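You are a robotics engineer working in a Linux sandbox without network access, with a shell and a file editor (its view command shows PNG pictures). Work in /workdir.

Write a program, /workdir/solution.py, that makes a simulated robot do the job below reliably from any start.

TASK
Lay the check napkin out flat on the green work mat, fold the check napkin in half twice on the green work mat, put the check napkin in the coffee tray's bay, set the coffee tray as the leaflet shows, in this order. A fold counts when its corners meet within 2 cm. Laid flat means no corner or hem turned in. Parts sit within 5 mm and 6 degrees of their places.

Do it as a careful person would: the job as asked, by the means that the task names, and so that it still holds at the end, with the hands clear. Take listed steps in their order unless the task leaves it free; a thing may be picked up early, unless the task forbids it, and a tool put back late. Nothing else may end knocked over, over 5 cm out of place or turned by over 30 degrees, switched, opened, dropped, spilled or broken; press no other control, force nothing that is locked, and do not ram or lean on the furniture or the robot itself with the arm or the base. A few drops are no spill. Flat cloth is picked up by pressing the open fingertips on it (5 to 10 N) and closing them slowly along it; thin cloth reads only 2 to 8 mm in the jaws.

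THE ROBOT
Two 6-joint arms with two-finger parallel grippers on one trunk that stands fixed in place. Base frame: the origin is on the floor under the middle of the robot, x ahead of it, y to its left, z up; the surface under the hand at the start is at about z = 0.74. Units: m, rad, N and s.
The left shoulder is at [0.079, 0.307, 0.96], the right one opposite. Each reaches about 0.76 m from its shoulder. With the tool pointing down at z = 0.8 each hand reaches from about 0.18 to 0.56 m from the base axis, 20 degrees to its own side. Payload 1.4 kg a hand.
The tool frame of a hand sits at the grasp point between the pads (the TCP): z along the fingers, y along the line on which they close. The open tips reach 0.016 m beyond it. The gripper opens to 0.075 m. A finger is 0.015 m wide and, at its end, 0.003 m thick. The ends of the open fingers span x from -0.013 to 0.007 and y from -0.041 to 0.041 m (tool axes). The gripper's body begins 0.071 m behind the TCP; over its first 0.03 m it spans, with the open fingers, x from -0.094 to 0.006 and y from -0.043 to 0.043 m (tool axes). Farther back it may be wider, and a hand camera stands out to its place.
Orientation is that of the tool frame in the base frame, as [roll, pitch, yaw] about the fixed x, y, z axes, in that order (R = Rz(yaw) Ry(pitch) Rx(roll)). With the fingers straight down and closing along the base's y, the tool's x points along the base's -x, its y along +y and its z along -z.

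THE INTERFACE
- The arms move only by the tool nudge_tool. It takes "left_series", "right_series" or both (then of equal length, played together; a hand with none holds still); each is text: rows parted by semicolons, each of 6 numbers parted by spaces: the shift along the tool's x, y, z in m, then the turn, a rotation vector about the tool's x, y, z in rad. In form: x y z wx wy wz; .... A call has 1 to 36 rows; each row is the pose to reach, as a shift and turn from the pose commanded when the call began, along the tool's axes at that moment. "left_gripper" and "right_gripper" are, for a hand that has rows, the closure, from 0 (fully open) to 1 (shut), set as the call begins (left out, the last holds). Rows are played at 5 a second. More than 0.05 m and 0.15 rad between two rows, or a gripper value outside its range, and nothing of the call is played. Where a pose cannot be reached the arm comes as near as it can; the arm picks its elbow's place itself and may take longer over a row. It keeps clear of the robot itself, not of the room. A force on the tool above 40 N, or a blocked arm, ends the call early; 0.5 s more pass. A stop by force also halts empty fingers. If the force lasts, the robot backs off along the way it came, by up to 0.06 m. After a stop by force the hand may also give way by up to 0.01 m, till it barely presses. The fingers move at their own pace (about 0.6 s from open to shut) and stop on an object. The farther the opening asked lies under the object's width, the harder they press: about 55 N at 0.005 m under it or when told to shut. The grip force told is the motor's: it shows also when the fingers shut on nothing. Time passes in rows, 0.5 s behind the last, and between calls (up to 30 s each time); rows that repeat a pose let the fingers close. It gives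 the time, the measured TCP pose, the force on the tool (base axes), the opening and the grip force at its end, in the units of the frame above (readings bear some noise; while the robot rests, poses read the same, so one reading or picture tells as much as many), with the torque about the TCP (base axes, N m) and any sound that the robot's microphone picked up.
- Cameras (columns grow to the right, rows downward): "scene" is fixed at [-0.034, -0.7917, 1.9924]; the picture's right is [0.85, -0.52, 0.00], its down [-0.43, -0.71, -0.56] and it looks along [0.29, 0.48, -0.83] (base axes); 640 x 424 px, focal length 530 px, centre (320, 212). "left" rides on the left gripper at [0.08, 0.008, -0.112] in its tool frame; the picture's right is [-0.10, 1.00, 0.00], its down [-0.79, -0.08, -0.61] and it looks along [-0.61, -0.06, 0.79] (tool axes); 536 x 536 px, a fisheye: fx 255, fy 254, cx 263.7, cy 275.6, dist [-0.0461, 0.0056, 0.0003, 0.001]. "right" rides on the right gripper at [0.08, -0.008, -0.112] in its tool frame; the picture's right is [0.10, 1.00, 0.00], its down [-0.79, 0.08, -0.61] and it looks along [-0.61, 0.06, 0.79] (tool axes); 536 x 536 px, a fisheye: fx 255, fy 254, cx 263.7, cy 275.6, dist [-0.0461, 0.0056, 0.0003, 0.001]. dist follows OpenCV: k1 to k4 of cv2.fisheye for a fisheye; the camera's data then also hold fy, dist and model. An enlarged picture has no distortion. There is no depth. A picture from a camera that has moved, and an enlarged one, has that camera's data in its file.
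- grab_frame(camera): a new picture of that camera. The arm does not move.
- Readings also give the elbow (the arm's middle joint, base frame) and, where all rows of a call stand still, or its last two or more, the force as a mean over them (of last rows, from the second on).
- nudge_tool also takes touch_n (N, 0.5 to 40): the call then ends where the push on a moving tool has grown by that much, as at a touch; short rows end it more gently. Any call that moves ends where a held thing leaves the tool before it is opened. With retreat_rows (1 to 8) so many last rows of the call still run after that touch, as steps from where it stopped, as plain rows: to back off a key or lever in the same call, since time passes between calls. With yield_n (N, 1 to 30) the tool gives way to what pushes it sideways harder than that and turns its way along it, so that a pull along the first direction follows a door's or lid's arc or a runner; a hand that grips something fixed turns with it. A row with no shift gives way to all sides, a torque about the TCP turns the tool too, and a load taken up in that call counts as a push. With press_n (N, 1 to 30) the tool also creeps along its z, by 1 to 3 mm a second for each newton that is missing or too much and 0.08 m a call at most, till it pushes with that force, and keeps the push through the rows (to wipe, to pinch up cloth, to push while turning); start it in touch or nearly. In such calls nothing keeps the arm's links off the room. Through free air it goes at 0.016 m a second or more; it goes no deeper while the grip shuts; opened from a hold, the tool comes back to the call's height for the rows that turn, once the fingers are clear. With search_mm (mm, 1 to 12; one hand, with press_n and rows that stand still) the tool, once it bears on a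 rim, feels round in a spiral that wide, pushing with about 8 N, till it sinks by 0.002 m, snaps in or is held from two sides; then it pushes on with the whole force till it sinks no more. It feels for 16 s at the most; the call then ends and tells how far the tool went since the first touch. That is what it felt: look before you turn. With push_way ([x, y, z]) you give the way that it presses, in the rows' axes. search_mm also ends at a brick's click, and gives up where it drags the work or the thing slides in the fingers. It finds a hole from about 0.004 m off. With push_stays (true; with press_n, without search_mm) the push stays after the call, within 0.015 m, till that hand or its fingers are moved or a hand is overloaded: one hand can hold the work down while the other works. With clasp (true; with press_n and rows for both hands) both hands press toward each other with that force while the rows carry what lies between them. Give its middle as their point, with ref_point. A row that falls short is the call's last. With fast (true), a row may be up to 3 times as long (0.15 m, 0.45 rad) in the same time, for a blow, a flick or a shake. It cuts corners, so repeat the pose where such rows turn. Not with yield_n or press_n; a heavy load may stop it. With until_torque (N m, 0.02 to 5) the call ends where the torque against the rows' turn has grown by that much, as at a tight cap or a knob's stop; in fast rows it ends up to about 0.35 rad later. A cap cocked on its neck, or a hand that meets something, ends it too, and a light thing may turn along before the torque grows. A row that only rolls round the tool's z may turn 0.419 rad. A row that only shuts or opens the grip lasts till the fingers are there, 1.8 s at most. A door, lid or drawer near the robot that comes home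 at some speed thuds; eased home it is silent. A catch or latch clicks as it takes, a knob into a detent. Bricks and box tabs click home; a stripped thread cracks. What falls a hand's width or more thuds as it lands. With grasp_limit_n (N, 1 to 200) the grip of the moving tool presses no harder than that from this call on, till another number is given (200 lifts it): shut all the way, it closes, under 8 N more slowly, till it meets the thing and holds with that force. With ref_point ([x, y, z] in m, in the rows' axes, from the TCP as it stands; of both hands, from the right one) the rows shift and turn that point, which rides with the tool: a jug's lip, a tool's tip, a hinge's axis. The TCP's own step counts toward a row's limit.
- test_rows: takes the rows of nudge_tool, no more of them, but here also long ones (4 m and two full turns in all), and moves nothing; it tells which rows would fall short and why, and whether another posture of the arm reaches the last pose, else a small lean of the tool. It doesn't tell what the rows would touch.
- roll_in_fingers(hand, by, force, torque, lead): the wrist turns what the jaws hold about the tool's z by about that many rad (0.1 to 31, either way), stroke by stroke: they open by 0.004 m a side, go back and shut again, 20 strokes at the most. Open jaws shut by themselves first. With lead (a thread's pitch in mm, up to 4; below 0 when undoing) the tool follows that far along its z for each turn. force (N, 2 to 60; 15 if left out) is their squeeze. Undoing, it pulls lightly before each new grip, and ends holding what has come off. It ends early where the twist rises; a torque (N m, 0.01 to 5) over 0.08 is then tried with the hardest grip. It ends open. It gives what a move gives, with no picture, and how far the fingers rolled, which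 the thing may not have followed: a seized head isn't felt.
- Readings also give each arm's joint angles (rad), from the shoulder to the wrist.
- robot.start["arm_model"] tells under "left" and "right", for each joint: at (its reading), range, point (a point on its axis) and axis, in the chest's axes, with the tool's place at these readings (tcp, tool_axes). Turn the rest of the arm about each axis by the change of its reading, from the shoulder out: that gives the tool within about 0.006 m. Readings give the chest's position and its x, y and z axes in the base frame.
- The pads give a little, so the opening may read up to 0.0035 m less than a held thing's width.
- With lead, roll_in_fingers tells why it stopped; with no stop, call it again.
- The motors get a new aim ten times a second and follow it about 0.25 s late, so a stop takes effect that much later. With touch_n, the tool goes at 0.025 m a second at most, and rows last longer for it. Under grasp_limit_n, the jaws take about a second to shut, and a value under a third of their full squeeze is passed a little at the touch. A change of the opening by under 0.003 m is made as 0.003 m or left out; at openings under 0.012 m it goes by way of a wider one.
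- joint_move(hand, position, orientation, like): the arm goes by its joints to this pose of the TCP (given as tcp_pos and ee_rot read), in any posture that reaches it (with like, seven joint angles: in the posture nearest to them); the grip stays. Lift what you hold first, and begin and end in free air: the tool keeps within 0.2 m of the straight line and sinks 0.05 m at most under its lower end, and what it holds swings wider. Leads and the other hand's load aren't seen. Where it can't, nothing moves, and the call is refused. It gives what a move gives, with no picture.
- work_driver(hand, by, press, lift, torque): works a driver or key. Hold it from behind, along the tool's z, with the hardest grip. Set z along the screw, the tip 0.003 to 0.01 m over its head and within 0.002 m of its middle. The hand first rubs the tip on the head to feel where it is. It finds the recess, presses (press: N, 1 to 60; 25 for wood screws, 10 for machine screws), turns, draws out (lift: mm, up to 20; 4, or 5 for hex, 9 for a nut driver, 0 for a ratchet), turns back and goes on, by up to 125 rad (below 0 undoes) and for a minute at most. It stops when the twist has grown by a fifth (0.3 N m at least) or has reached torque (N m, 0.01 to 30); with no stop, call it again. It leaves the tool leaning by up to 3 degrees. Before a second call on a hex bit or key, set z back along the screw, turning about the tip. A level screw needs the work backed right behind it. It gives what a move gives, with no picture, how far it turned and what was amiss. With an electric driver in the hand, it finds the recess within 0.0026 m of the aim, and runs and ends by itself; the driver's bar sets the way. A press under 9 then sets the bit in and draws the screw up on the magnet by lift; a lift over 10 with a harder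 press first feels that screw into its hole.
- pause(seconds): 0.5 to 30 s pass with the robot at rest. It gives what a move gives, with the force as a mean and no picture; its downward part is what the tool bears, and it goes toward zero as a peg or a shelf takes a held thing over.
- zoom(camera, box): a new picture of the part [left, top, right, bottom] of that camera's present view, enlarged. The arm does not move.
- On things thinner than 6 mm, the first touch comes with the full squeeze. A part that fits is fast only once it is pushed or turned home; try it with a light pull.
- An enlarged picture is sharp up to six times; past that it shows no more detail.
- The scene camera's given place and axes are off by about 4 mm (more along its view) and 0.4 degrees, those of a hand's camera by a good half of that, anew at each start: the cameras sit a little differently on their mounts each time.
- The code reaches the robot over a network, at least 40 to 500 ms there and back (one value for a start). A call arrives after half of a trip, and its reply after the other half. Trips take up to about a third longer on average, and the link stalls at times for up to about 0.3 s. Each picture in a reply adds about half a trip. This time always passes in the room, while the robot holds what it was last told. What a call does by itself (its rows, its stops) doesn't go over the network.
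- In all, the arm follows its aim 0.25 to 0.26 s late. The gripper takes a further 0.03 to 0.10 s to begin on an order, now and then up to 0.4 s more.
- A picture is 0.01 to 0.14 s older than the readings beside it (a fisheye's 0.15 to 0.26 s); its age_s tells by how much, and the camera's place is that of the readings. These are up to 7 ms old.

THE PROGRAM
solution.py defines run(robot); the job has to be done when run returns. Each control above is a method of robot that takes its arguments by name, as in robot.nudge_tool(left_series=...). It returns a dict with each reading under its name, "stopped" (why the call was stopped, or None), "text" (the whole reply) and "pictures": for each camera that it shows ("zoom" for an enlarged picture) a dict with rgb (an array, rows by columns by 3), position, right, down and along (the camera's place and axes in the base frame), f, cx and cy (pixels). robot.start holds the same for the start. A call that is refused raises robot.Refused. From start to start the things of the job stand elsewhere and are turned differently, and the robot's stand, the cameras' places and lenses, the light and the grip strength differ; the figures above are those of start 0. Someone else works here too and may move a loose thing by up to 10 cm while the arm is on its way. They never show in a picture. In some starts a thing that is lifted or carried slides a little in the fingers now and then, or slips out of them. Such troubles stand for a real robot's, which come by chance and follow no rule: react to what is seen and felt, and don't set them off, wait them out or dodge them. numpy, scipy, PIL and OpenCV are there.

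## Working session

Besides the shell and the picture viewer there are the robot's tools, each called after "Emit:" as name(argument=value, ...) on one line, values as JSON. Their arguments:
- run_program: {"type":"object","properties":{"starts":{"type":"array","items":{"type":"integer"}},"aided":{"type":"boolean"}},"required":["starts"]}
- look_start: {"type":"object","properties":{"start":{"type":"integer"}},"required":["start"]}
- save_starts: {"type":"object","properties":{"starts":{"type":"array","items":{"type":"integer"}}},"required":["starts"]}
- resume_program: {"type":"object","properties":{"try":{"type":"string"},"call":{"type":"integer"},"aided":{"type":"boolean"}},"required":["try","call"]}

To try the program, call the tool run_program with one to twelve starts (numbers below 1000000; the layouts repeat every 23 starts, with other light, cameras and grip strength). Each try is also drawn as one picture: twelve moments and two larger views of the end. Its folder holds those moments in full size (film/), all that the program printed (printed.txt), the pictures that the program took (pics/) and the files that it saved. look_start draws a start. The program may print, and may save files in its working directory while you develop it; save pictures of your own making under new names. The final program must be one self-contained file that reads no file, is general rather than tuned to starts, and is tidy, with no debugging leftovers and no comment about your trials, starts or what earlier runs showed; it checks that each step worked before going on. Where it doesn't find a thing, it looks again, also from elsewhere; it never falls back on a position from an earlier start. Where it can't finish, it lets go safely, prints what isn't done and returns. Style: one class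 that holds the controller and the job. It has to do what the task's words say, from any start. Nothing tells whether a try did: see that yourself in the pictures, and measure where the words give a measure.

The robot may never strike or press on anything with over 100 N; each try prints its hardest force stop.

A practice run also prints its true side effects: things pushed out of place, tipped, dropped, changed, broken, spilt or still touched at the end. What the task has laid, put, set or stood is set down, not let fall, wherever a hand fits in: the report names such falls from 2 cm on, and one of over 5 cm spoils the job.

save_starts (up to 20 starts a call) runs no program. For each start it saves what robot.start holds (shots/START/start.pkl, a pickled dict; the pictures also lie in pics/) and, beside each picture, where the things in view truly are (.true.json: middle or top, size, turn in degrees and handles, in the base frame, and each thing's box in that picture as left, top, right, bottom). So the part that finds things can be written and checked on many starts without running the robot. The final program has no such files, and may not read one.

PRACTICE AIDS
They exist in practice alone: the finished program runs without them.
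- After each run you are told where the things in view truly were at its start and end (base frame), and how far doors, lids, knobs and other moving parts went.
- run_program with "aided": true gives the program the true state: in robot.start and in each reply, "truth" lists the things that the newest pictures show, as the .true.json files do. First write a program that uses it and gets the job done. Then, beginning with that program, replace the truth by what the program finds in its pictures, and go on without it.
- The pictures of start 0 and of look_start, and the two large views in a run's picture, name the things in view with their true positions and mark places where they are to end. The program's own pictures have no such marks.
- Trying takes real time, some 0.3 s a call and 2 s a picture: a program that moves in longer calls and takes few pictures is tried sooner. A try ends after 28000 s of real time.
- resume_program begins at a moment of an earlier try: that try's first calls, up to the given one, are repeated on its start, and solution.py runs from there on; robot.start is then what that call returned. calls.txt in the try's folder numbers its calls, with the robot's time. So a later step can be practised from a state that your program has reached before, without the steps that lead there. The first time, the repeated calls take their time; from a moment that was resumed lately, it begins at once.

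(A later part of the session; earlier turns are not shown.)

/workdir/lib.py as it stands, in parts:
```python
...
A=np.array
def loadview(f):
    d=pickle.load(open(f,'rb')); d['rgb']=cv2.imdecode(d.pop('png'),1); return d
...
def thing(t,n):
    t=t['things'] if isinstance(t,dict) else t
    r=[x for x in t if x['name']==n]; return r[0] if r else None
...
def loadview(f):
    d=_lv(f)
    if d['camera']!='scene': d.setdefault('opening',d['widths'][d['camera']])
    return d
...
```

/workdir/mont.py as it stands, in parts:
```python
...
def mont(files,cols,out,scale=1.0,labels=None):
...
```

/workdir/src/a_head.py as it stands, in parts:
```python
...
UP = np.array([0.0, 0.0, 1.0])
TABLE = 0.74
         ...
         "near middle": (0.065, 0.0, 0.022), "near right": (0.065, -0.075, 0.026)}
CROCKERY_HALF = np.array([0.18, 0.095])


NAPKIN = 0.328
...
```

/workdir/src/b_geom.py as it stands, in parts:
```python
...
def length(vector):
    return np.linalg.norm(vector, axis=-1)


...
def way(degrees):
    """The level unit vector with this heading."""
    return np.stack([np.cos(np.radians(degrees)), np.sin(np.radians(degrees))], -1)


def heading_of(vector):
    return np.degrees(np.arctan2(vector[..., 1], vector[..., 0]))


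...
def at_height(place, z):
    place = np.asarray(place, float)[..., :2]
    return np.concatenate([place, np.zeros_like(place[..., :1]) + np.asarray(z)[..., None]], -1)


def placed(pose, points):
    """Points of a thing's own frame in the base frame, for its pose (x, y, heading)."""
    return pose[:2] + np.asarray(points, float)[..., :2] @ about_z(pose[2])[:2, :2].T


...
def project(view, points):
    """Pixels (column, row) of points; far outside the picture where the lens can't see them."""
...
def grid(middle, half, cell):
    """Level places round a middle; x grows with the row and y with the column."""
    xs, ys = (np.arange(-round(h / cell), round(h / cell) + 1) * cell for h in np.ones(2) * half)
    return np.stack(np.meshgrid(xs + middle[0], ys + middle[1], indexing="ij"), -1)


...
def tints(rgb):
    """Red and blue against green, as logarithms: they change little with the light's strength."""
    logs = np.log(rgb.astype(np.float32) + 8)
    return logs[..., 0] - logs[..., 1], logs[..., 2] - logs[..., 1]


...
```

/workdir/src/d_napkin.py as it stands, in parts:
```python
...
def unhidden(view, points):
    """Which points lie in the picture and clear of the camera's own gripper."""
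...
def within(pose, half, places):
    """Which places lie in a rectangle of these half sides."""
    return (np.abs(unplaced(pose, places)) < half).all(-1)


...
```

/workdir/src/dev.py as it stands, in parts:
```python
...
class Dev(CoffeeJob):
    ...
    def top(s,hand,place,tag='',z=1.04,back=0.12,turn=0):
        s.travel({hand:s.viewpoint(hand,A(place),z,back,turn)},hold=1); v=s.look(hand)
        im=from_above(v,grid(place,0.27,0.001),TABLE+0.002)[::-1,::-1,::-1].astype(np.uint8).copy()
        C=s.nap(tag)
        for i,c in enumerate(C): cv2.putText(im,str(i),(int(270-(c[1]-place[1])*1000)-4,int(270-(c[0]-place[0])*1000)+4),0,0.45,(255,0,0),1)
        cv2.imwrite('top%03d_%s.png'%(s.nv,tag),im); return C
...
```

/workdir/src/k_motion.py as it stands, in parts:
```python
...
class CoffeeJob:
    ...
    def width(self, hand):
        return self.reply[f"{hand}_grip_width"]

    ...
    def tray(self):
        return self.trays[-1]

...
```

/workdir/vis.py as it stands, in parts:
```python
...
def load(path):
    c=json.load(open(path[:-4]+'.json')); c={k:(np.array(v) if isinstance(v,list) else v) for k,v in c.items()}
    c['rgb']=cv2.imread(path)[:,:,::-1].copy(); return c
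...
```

View /workdir/start0/pics/000_scene.png

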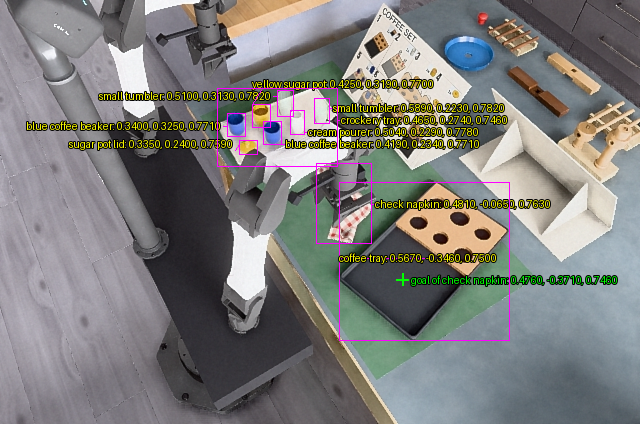

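```bash
cd /workdir; cat t45.py; ls v | head -30
```

```text
from lib import *
ims=[]; edges={}
for st in range(23):
    s=Fake(st).start; p=s['pictures']['scene']; v={**p,'axes':A([p[a] for a in('right','down','along')])}
    G=grid((.55,-.05),(.45,.75),.004); rgb=from_above(v,G,TABLE); im=bgr(rgb)
    t=things(st); k=thing(t,'coffee tray'); c=thing(t,'crockery tray'); T=A([*k['centre'][:2],k['yaw']+90]); C=A([*c['centre'][:2],c['yaw']+90])
    g=np.percentile(greenness(rgb)[:,np.abs(G[0,:,1]-.05)<.4],80,axis=1); e=G[(np.convolve(g>.5*g.max(),np.ones(4))[3:]==4).argmax(),0,0]
    e=min([.165,.215,.265,.315],key=lambda x:abs(x-e)); edges[st]=e
    px=lambda q:np.rint((G[-1,-1]-q)[...,::-1]/.004).astype(np.int32)
    box=A([[1,1],[1,-1],[-1,-1],[-1,1]]); cr=placed(C,CROCKERY_HALF*box)[:,1].min()
    xc=max(e+.14,.34); end=A([xc,min(cr-.235,.05),90]); park=A([min(max(e+.035,.295)+.2,e+.27),-.45,0])
    a=placed(park,[-.2115,0]); b=A([xc,-.52])
    for u in np.linspace(0,1,7): cv2.polylines(im,[px(placed(np.r_[a+u*(b-a),90*u],TRAY_HALF*box+[.2115,0]))],True,(0,255,255),1)
    cv2.polylines(im,[px(placed(end,TRAY_HALF*box))],True,(0,0,255),1); ims.append(im)
print(edges); json.dump(edges,open('edges.json','w'))
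mont(ims,5,'v/a.png',1,[str(i) for i in range(23)])
a.png
b.png
c.png
s0.png
s12.png
s18.png
s6.png
```

```bash
cd /workdir && cp -r src src_bak6 && python3 - <<'E'
s=open('src/a_head.py').read()
s=s.replace('''CROCKERY_HALF = np.array([0.18, 0.095])

''','''
# The crockery. A part's profile lists (height, radius) from its foot to its top. The fingertips
# take it at the height of its grip, where it has its width.
CROCKERY_HALF = np.array([0.18, 0.095])
CROCKERY_FLOOR = TABLE + 0.005
PARTS = {
    "beaker": {"profile": [(0.002, 0.0242), (0.052, 0.0255)], "mouth": 0.0228, "grip": 0.024, "width": 0.05},
    "pot": {"profile": [(0.002, 0.0262), (0.05, 0.027)], "mouth": 0.0243, "grip": 0.022, "width": 0.054},
    "lid": {"profile": [(0.005, 0.0265), (0.01, 0.0268)], "mouth": 0, "grip": 0.015, "width": 0.015},
    "tumbler": {"profile": [(0.002, 0.0208), (0.075, 0.0225)], "mouth": 0, "grip": 0.042, "width": 0.044},
    "pourer": {"profile": [(0.002, 0.0203), (0.042, 0.021), (0.066, 0.0175)], "mouth": 0.0148,
               "grip": 0.022, "width": 0.042},
}
KNOB = 0.028                    # the lid's height with its knob
PLUG = 0.006                    # how far the lid sinks into the pot
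# The leaflet's steps.
SETTING = [("tumbler", "far right"), ("tumbler", "far left"), ("pot", "far middle"), ("lid", "far middle"),
           ("beaker", "near right"), ("beaker", "near left"), ("pourer", "near middle")]
''')
open('src/a_head.py','w').write(s)
E
cat > src/e_parts.py <<'E'


# ---------------------------------------------------------------- finding the crockery

def height_of(kind):
    return max(PARTS[kind]["profile"][-1][0], KNOB)


def radius_of(kind):
    return PARTS[kind]["profile"][1][1]


def shades(view):
    """The brightness and both tints of each pixel, as logarithms."""
    rgb = cv2.GaussianBlur(view["rgb"].astype(np.float32), (0, 0), 0.8)
    return np.dstack([np.log(rgb.mean(-1) + 8), *tints(rgb)])


def values_at(image, pixels):
    """As sample, for rows of pixels; not a number outside the picture."""
    return cv2.remap(image, pixels.astype(np.float32), None, cv2.INTER_LINEAR, borderValue=(np.nan,) * 4)


def covered(view, parts, margin=0.002):
    """Which pixels parts, given as (kind, foot), may cover."""
    mask = np.zeros(view["rgb"].shape[:2], np.uint8)
    for kind, foot in parts:
        ring = at_height((radius_of(kind) + margin) * way(np.arange(0, 360, 15)), 0.0)
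        tops = ring + PARTS[kind]["profile"][-1][0] * UP, 0.35 * ring + height_of(kind) * UP
        pixels = project(view, foot + np.vstack([ring, *tops]))
        pixels = pixels[(np.abs(pixels) < 2000).all(1)]
        if len(pixels) > 2:
            cv2.fillConvexPoly(mask, cv2.convexHull(np.rint(pixels).astype(np.int32)), 1)
    return mask > 0


def part_edges(kind, eye, feet):
    """For rows of places, points on a part's outline as seen from the eye, and the way outward at
    each. The last ones lie on the rim of its mouth."""
    part = PARTS[kind]
    (low, foot), (high, body), (top, lip) = (part["profile"][i] for i in (0, 1, -1))
    side = np.degrees(np.arccos(np.minimum(body / length(eye[:2] - feet[:, :2]), 1)))[:, None]
    arc, rise = np.linspace(-1, 1, 15), np.linspace(0.1, 0.9, 2 + int(high / 0.01))
    pieces = [(side * arc, foot, low), (180 + (180 - side) * arc, lip, top)]
    pieces += [(sign * side + 0 * rise, foot + rise * (body - foot), low + rise * (high - low)) for sign in (-1, 1)]
    if part["mouth"]:
        pieces.append((0 * side + np.arange(0, 360, 15), part["mouth"], top))
    angle, radius, height = (np.hstack([np.broadcast_to(piece[i], piece[0].shape) for piece in pieces])
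                             for i in range(3))
    outward = at_height(way(angle + heading_of(eye - feet)[:, None]), 0.0)
    return feet[:, None] + radius[..., None] * outward + height[..., None] * UP, outward


def across_edges(view, image, kind, feet, step):
    """The image's values a step inside and outside of a part's edges; not a number where hidden."""
    points, outward = part_edges(kind, view["position"], feet)
    hidden = np.where(unhidden(view, points), 0, np.nan)[..., None]
    return [hidden + np.atleast_3d(values_at(image, project(view, points + sign * step * outward)))
            for sign in (-1, 1)]


def part_colours(view, crockery):
    """For each kind of part, how much each pixel has its colour, judged by the white crockery tray."""
    image = shades(view)
    floor = at_height(placed(crockery, grid((0, 0), CROCKERY_HALF - 0.015, 0.005)), CROCKERY_FLOOR)
    values = values_at(image, project(view, floor))[unhidden(view, floor)]
    values = values[values[:, 0] >= np.nanmedian(values[:, 0])] if len(values) > 50 else image.reshape(-1, 3)
    light, red, blue = np.moveaxis(image - np.nanmedian(values, 0), -1, 0)
    glaring = view["rgb"].max(-1) > 248
    plain = np.where(glaring, 1, np.interp(np.hypot(red, blue), [0.06, 0.16], [1, 0]))
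    yellow = np.interp(-blue, [0.5, 0.9], [0, 1]) * (np.abs(red - 0.15) < 0.35)
    colours = {"beaker": np.interp(blue - red, [0.45, 0.9], [0, 1]) * (blue > 0.2), "pot": yellow, "lid": yellow,
               "tumbler": np.interp(-red, [0.02, 0.07, 0.22, 0.34], [0, 1, 1, 0]) * (np.abs(blue + 0.05) < 0.17) * ~glaring,
               "pourer": plain * np.interp(light, [-0.9, -0.6], [0, 1])}
    return {kind: colour.astype(np.float32) for kind, colour in colours.items()}, light


def find_parts(view, crockery, kinds, places, others=()):
    """Score, kind and foot of the parts of these kinds among places; others are known to stand there."""
    colours, light = part_colours(view, crockery)
    feet = at_height(places, np.where(within(crockery, CROCKERY_HALF, places), CROCKERY_FLOOR, TABLE))
    found, known = [], list(others)
    for kind in sorted(kinds, key=list(PARTS).index):
        image = np.where(covered(view, known)[..., None], np.nan, np.dstack([colours[kind], light]))
        free = np.all([length(places - foot[:2]) > 0.04 for _, foot in known], 0) | np.zeros(len(places), bool)
        middle = values_at(image, project(view, feet[None] + 0.6 * PARTS[kind]["profile"][-1][0] * UP))[0]
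        trials = feet[free & ~(middle[:, 0] < 0.2)]
        if not len(trials):
            continue
        inner, outer = across_edges(view, image, kind, trials, 0.004)
        rim = inner.shape[1] - 24 * bool(PARTS[kind]["mouth"])
        if kind == "pourer":
            dark = np.nan_to_num(np.clip((outer - inner)[:, rim:, 1] / 0.2, -1, 1)).mean(1)
            scores = dark * np.nan_to_num(inner[..., 0], nan=0.6).mean(1) ** 2
        else:
            scores = (np.nan_to_num(inner[..., 0], nan=0.4) - np.nan_to_num(outer[..., 0]))[:, :rim].mean(1)
        known.append((kind, trials[scores.argmax()]))
        found.append((scores.max(), *known[-1]))
    return found


def refine_part(view, kind, foot, others=(), reach=0.006):
    """The place near a foot at which a part's outline lies on the strongest edges."""
    image = np.where(covered(view, others, 0.0)[..., None], np.nan, shades(view))
    for cell, half, step in ((0.0015, reach, 0.0015), (0.0004, 0.002, 0.001)):
        feet = at_height(grid(foot, half, cell).reshape(-1, 2), foot[2])
        inner, outer = across_edges(view, image, kind, feet, step)
        contrast = np.sqrt(length((inner - outer) * [1, 2, 2]))
        foot = feet[np.nan_to_num(contrast, nan=np.nanmean(contrast)).sum(1).argmax()]
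    return foot
E
cat > t46.py <<'E'
from lib import *
import time,sys
def truth_parts(t):
    t=t['things'] if isinstance(t,dict) else t
    return [(x['name'].split()[-1],A([*x['centre'][:2],x['foot_top_z'][0]])) for x in t if x['name'].split()[-1] in PARTS]
if __name__=='__main__':
  for f in json.load(open('crockviews.json')):
    v=loadview(f); ct=thing(v['truth'],'crockery tray'); P=A([*ct['centre'][:2],ct['yaw']+90]); T=truth_parts(v['truth'])
    t=time.time(); places=placed(P,grid((0,0),CROCKERY_HALF+.08,.004).reshape(-1,2))
    r=find_parts(v,P,[k for k,_ in SETTING]+['pourer','tumbler'],places); out=''
    for s,k,p in r:
        d=min([length(q[:2]-p[:2]) for kk,q in T if kk==k]+[9]); out+=' %s %.2f/%-3d'%(k[:3],s,min(999,1000*d))
    print(f[5:-4].ljust(22),out,'%.1fs'%(time.time()-t))
E
python3 t46.py
```

```text
008_start3/view007      bea 0.63/11  bea 0.53/7   pot 0.47/34  lid 0.70/11  tum 0.72/284 tum 0.57/281 tum 0.55/6   pou 0.50/9   pou 0.48/126 0.9s
009_start0/view006      bea 0.68/10  bea 0.54/12  pot 0.54/17  lid 0.78/8   tum 0.49/12  tum 0.42/17  tum 0.40/330 pou 0.42/138 pou 0.41/17  0.7s
009_start14/view006     bea 0.67/10  bea 0.65/12  pot 0.49/117 lid 0.60/164 tum 0.59/13  tum 0.47/22  tum 0.40/314 pou 0.53/9   pou 0.23/141 0.7s
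009_start19/view006     bea 0.64/7   bea 0.63/6   pot 0.54/113 lid 0.81/156 tum 0.53/18  tum 0.51/13  tum 0.41/279 pou 0.52/3   pou 0.34/61  0.7s
009_start5/view006      bea 0.51/6   bea 0.48/12  pot 0.40/309 lid 0.80/165 tum 0.61/7   tum 0.60/8   tum 0.51/296 pou 0.99/3   pou 0.33/194 1.3s
016_start0/view006      bea 0.67/10  bea 0.55/12  pot 0.55/118 lid 0.86/143 tum 0.53/10  tum 0.40/330 tum 0.40/158 pou 0.44/143 pou 0.43/17  0.6s
016_start12/view006     bea 0.73/5   bea 0.66/4   pot 0.60/115 lid 0.90/146 tum 0.59/246 tum 0.47/8   tum 0.43/261 pou 0.60/6   pou 0.57/60  1.2s
016_start12/view007     bea 0.98/3   bea 0.63/2   pot 0.63/118 lid 0.91/134 tum 0.50/252 tum 0.49/9   tum 0.49/295 pou 0.67/54  pou 0.51/2   1.2s
016_start14/view006     bea 0.65/10  bea 0.63/12  pot 0.48/114 lid 0.62/164 tum 0.53/13  tum 0.47/14  tum 0.40/314 pou 0.48/9   pou 0.21/141 0.6s
016_start19/view006     bea 0.64/6   bea 0.62/7   pot 0.55/113 lid 0.81/156 tum 0.51/22  tum 0.47/16  tum 0.41/278 pou 0.63/2   pou 0.38/58  0.7s
019_start0/view006      bea 0.67/10  bea 0.54/12  pot 0.56/118 lid 0.87/140 tum 0.53/10  tum 0.40/330 tum 0.40/160 pou 0.42/11  pou 0.39/86  0.6s
019_start14/view006     bea 0.64/10  bea 0.63/12  pot 0.50/114 lid 0.64/164 tum 0.67/13  tum 0.51/31  tum 0.40/315 pou 0.64/9   pou 0.22/214 0.7s
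019_start3/view006      bea 0.65/11  bea 0.54/7   pot 0.60/113 lid 0.90/151 tum 0.69/285 tum 0.59/282 tum 0.53/270 pou 0.84/9   pou 0.45/122 0.9s
019_start6/view006      bea 0.55/7   bea 0.47/37  pot 0.46/30  lid 0.66/8   tum 0.41/158 tum 0.40/136 tum 0.40/158 pou 0.83/7   pou 0.53/136 0.8s
056_start3/view006      bea 0.65/21  bea 0.52/3   pot 0.51/29  lid 0.70/8   tum 0.73/276 tum 0.54/19  tum 0.53/266 pou 0.89/3   pou 0.47/121 0.9s
064_start0/view006      bea 0.68/5   bea 0.55/7   pot 0.53/118 lid 0.86/143 tum 0.55/6   tum 0.40/327 tum 0.40/163 pou 0.42/137 pou 0.42/6   0.6s
064_start14/view006     bea 0.64/8   bea 0.64/6   pot 0.48/114 lid 0.64/162 tum 0.56/9   tum 0.48/20  tum 0.41/63  pou 0.57/6   pou 0.19/215 0.7s
064_start17/view006     bea 0.68/6   bea 0.52/6   pot 0.48/26  lid 0.43/5   tum 0.40/310 tum 0.40/322 tum 0.38/6   pou 0.76/3   pou 0.42/68  0.6s
064_start6/view006      bea 0.58/3   bea 0.45/2   pot 0.47/26  lid 0.54/4   tum 0.47/37  tum 0.45/165 tum 0.42/137 pou 0.93/3   pou 0.47/124 0.6s
065_start0/view006      bea 0.69/5   bea 0.54/7   pot 0.57/118 lid 0.83/145 tum 0.53/6   tum 0.40/330 tum 0.40/177 pou 0.44/11  pou 0.42/137 0.5s
065_start17/view006     bea 0.69/6   bea 0.52/6   pot 0.48/26  lid 0.43/5   tum 0.40/311 tum 0.40/324 tum 0.40/6   pou 0.72/3   pou 0.39/68  0.7s
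065_start3/view006      bea 0.65/21  bea 0.52/7   pot 0.46/35  lid 0.71/8   tum 0.69/294 tum 0.51/4   tum 0.51/266 pou 0.51/3   pou 0.40/121 0.9s
065_start6/view006      bea 0.59/3   bea 0.45/2   pot 0.49/30  lid 0.53/1   tum 0.46/37  tum 0.44/162 tum 0.43/137 pou 0.90/3   pou 0.50/124 0.7s
082_start1/view006      bea 0.51/7   bea 0.50/8   pot 0.51/114 lid 0.80/153 tum 0.40/320 tum 0.33/157 tum 0.32/229 pou 0.92/10  pou 0.31/91  0.7s
082_start2/view006      bea 0.59/4   bea 0.50/5   pot 0.53/18  lid 0.99/4   tum 0.53/25  tum 0.45/3   tum 0.40/22  pou 0.44/140 pou 0.44/10  0.5s
082_start4/view006      bea 0.62/4   bea 0.55/2   pot 0.40/223 lid 0.70/154 tum 0.40/316 tum 0.40/326 tum 0.38/290 pou 0.92/5   pou 0.43/206 1.2s
082_start5/view006      bea 0.49/6   bea 0.47/12  pot 0.40/309 lid 0.83/162 tum 0.61/7   tum 0.59/8   tum 0.51/298 pou 1.00/3   pou 0.31/194 1.3s
082_start7/view006      bea 0.65/5   bea 0.60/6   pot 0.57/116 lid 0.64/157 tum 0.73/310 tum 0.63/7   tum 0.49/295 pou 0.73/6   pou 0.35/79  0.8s
```

```bash
cd /workdir && cat > t47.py <<'E'
from t46 import *
ims=[]
for f in [x for x in json.load(open('crockviews.json')) if any(k in x for k in sys.argv[1:])]:
    v=loadview(f); ct=thing(v['truth'],'crockery tray'); P=A([*ct['centre'][:2],ct['yaw']+90])
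    C,L=part_colours(v,P); p=project(v,A(ct['centre'])).astype(int); x0,y0=np.clip(p-[110,120],0,536-220)
    c=lambda im:cv2.resize(np.ascontiguousarray(im[y0:y0+220,x0:x0+220]).astype(np.uint8),None,fx=1.8,fy=1.8,interpolation=cv2.INTER_CUBIC)
    ims+=[c(v['rgb'][...,::-1]),c(255*np.dstack([C['beaker'],C['tumbler'],C['pot']])),c(np.dstack([C['pourer']*np.clip(200+L*300,0,255)]*3))]
mont(ims,3,'v/a.png',1,['']*40)
E
python3 t47.py 082_start1 082_start4 065_start6 065_start3
```

```text
(no output)
```

View /workdir/v/a.png

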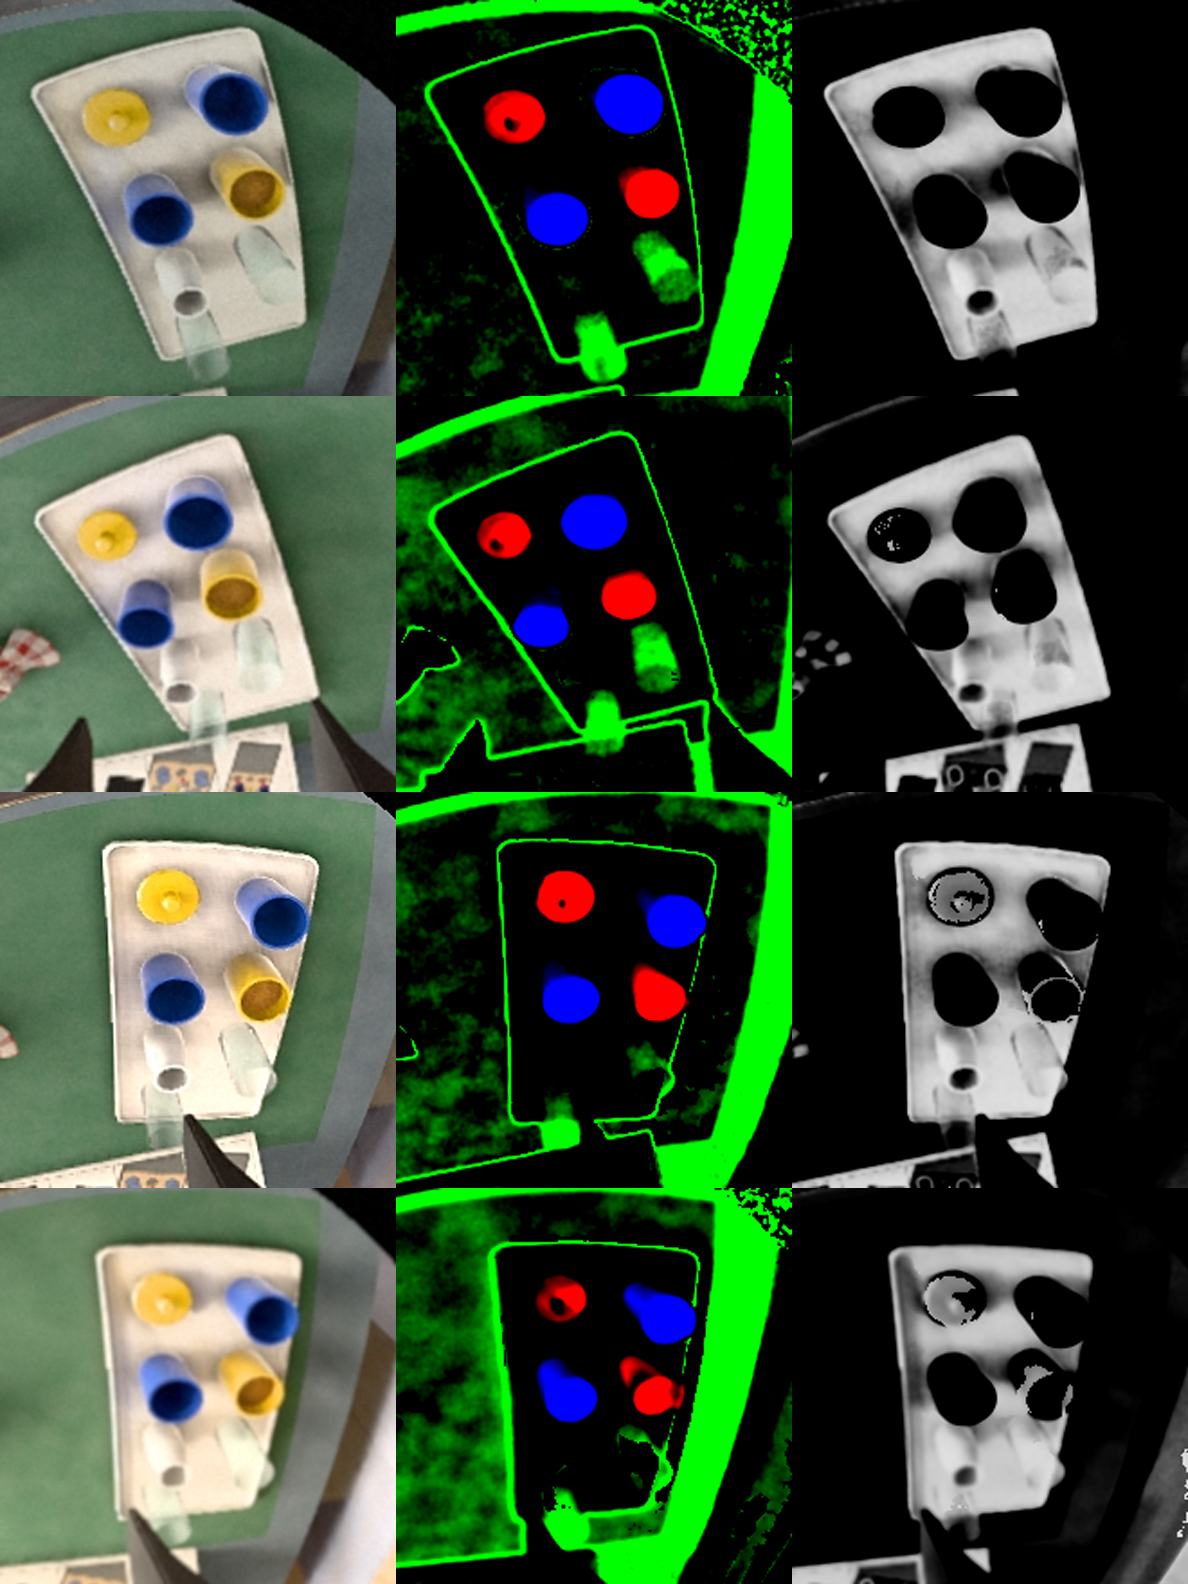

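```bash
cd /workdir && python3 - <<'E'
s=open('src/e_parts.py').read()
a=s.index('def part_colours'); b=s.index('def refine_part')
s=s[:a]+'''def against_white(view, crockery):
    """The view's shades, less those of the white crockery tray."""
    image = shades(view)
    floor = at_height(placed(crockery, grid((0, 0), CROCKERY_HALF - 0.015, 0.005)), CROCKERY_FLOOR)
    values = values_at(image, project(view, floor))[unhidden(view, floor)]
    values = values[values[:, 0] >= np.nanmedian(values[:, 0])] if len(values) > 50 else image.reshape(-1, 3)
    return image - np.nanmedian(values, 0)


def ramp(values, *knots):
    """Rises from zero to one between the first two knots, and falls again between two more."""
    return np.interp(values, knots, [0, 1, 1, 0][:len(knots)])


def has_colour(kind, values):
    light, red, blue = np.moveaxis(values, -1, 0)
    if kind == "beaker":
        return ramp(blue - red, 0.1, 0.3) * ramp(blue, 0.03, 0.15)
    if kind == "tumbler":
        return ramp(light, -0.95, -0.75) * ramp(red, -0.33, -0.24, 0.02, 0.06) * ramp(blue, -0.25, -0.15, 0.1, 0.18)
    if kind == "pourer":
        return ramp(light, -1.5, -1.2) * ramp(-np.hypot(red, blue), -0.2, -0.1)
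    return ramp(-blue, 0.15, 0.35) * ramp(red, -0.12, -0.04, 0.45, 0.6)


def likeness(view, image, kind, feet):
    """How well the picture bears out a part at each of these places, from zero to one."""
    inner, outer = across_edges(view, image, kind, feet, 0.0025 if kind == "pourer" else 0.0035)
    rim = inner.shape[1] - 24 * bool(PARTS[kind]["mouth"])
    light, red, _ = np.moveaxis(inner - outer, -1, 0)
    colour = has_colour(kind, inner)
    if kind == "pourer":
        marks = (colour * np.tanh(-light / 0.1))[:, rim:]
        return np.nan_to_num(marks, nan=0.2).mean(1) * np.nan_to_num(colour * ramp(inner[..., 0], -0.7, -0.4), nan=0.7)[:, :rim].mean(1)
    if kind == "tumbler":
        on_white = (outer[..., 0] > -0.55) & (outer[..., 1] > -0.1)
        marks = colour * np.where(on_white, np.tanh(-(red + 0.15 * light) / 0.03), np.tanh(light / 0.12) * (inner[..., 1] < -0.04))
    else:
        marks = colour - has_colour(kind, outer)
    return np.nan_to_num(marks[:, :rim], nan=0.15).mean(1)


def find_parts(view, crockery, kinds, places, others=()):
    """Score, kind and foot of the parts of these kinds among places; others are known to stand there."""
    shaded = against_white(view, crockery)
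    feet = at_height(places, np.where(within(crockery, CROCKERY_HALF, places), CROCKERY_FLOOR, TABLE))
    found, known = [], list(others)
    for kind in sorted(kinds, key=list(PARTS).index):
        image = np.where(covered(view, known)[..., None], np.nan, shaded)
        free = np.all([length(places - foot[:2]) > 0.04 for _, foot in known], 0) | np.zeros(len(places), bool)
        middle = values_at(image, project(view, feet[None] + 0.6 * PARTS[kind]["profile"][-1][0] * UP))[0]
        trials = feet[free & ~(has_colour(kind, middle) < 0.3)]
        if len(trials):
            scores = likeness(view, image, kind, trials)
            known.append((kind, trials[scores.argmax()]))
            found.append((scores.max(), *known[-1]))
    return found


'''+s[b:]
open('src/e_parts.py','w').write(s)
E
sed -i 's/\.08,\.004)/.08,.003)/' t46.py; python3 t46.py
```

```text
008_start3/view007      bea 0.81/9   bea 0.80/7   pot 0.70/114 lid 0.55/137 tum 0.78/8   tum 0.75/9   tum 0.74/305 pou 0.57/7   pou 0.46/123 2.4s
009_start0/view006      bea 0.83/11  bea 0.78/9   pot 0.74/10  lid 1.00/10  tum 0.80/12  tum 0.72/18  tum 0.35/31  pou 0.55/15  pou 0.52/209 1.9s
009_start14/view006     bea 0.81/6   bea 0.78/7   pot 0.80/11  lid 0.94/7   tum 0.84/8   tum 0.50/13  tum 0.34/47  pou 0.51/37  pou 0.40/155 2.5s
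009_start19/view006     bea 0.78/6   bea 0.71/5   pot 0.75/6   lid 0.93/6   tum 0.69/7   tum 0.61/18  tum 0.36/168 pou 0.62/59  pou 0.45/201 2.8s
009_start5/view006      bea 0.94/6   bea 0.61/7   pot 0.77/8   lid 0.99/6   tum 0.90/8   tum 0.89/6   tum 0.42/54  pou 0.45/56  pou 0.37/129 3.6s
016_start0/view006      bea 0.87/9   bea 0.84/8   pot 0.77/9   lid 1.00/10  tum 0.80/12  tum 0.76/18  tum 0.38/34  pou 0.55/15  pou 0.53/209 2.0s
016_start12/view006     bea 0.79/3   bea 0.66/4   pot 0.74/122 lid 0.60/129 tum 0.79/8   tum 0.75/4   tum 0.71/240 pou 0.88/3   pou 0.49/50  2.9s
016_start12/view007     bea 0.70/1   bea 0.60/6   pot 0.78/120 lid 0.53/129 tum 0.80/2   tum 0.70/8   tum 0.57/213 pou 0.98/0   pou 0.62/55  2.8s
016_start14/view006     bea 0.86/6   bea 0.81/7   pot 0.81/11  lid 0.95/7   tum 0.82/8   tum 0.50/10  tum 0.34/152 pou 0.49/9   pou 0.39/155 2.0s
016_start19/view006     bea 0.78/6   bea 0.73/5   pot 0.76/6   lid 0.91/3   tum 0.71/3   tum 0.61/14  tum 0.36/61  pou 0.55/59  pou 0.51/198 1.7s
019_start0/view006      bea 0.84/8   bea 0.83/9   pot 0.78/10  lid 1.00/10  tum 0.83/12  tum 0.75/18  tum 0.38/34  pou 0.55/15  pou 0.54/209 1.7s
019_start14/view006     bea 0.85/6   bea 0.79/7   pot 0.80/11  lid 0.97/7   tum 0.78/9   tum 0.45/11  tum 0.33/98  pou 0.47/7   pou 0.38/151 2.1s
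019_start3/view006      bea 0.82/9   bea 0.82/7   pot 0.72/116 lid 0.56/137 tum 0.83/8   tum 0.76/8   tum 0.75/302 pou 0.62/5   pou 0.48/122 2.2s
019_start6/view006      bea 0.90/10  bea 0.83/4   pot 0.68/6   lid 0.99/5   tum 0.54/25  tum 0.47/3   tum 0.41/92  pou 0.83/7   pou 0.53/199 1.6s
056_start3/view006      bea 0.81/7   bea 0.78/7   pot 0.70/116 lid 0.57/137 tum 0.81/5   tum 0.74/3   tum 0.74/300 pou 0.58/3   pou 0.48/118 2.3s
064_start0/view006      bea 0.89/4   bea 0.83/2   pot 0.79/5   lid 1.00/4   tum 0.81/6   tum 0.74/9   tum 0.39/40  pou 0.55/215 pou 0.54/204 1.8s
064_start14/view006     bea 0.86/6   bea 0.78/7   pot 0.80/9   lid 0.96/7   tum 0.84/5   tum 0.49/8   tum 0.36/154 pou 0.46/7   pou 0.37/151 1.7s
064_start17/view006     bea 0.76/5   bea 0.69/5   pot 0.68/5   lid 0.99/8   tum 0.79/6   tum 0.52/4   tum 0.39/240 pou 0.68/68  pou 0.55/5   1.5s
064_start6/view006      bea 0.93/4   bea 0.85/4   pot 0.67/4   lid 1.00/3   tum 0.74/3   tum 0.64/13  tum 0.49/83  pou 0.77/4   pou 0.52/181 1.6s
065_start0/view006      bea 0.87/5   bea 0.87/4   pot 0.78/5   lid 0.99/8   tum 0.81/6   tum 0.72/9   tum 0.36/41  pou 0.55/6   pou 0.53/215 1.2s
065_start17/view006     bea 0.76/5   bea 0.73/5   pot 0.69/5   lid 1.00/5   tum 0.78/6   tum 0.52/4   tum 0.40/253 pou 0.66/68  pou 0.58/5   1.1s
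065_start3/view006      bea 0.83/7   bea 0.83/7   pot 0.70/8   lid 0.99/5   tum 0.76/7   tum 0.76/3   tum 0.72/300 pou 0.58/3   pou 0.43/121 1.6s
065_start6/view006      bea 0.89/4   bea 0.82/4   pot 0.69/4   lid 1.00/3   tum 0.75/2   tum 0.61/13  tum 0.52/81  pou 0.74/2   pou 0.53/181 1.2s
082_start1/view006      bea 0.95/5   bea 0.88/7   pot 0.73/8   lid 1.00/6   tum 0.42/6   tum 0.40/15  tum 0.39/240 pou 0.84/9   pou 0.42/177 1.2s
082_start2/view006      bea 0.91/2   bea 0.75/2   pot 0.71/2   lid 1.00/3   tum 0.80/4   tum 0.63/3   tum 0.49/74  pou 0.64/6   pou 0.49/194 1.0s
082_start4/view006      bea 0.92/3   bea 0.84/1   pot 0.72/2   lid 1.00/1   tum 0.76/2   tum 0.44/23  tum 0.34/168 pou 0.80/6   pou 0.37/208 2.4s
082_start5/view006      bea 0.91/6   bea 0.60/7   pot 0.76/11  lid 0.96/6   tum 0.90/8   tum 0.90/6   tum 0.41/54  pou 0.42/129 pou 0.36/60  2.7s
082_start7/view006      bea 0.86/3   bea 0.85/5   pot 0.74/5   lid 0.95/3   tum 0.84/2   tum 0.73/2   tum 0.71/312 pou 0.74/3   pou 0.40/141 1.9s
```

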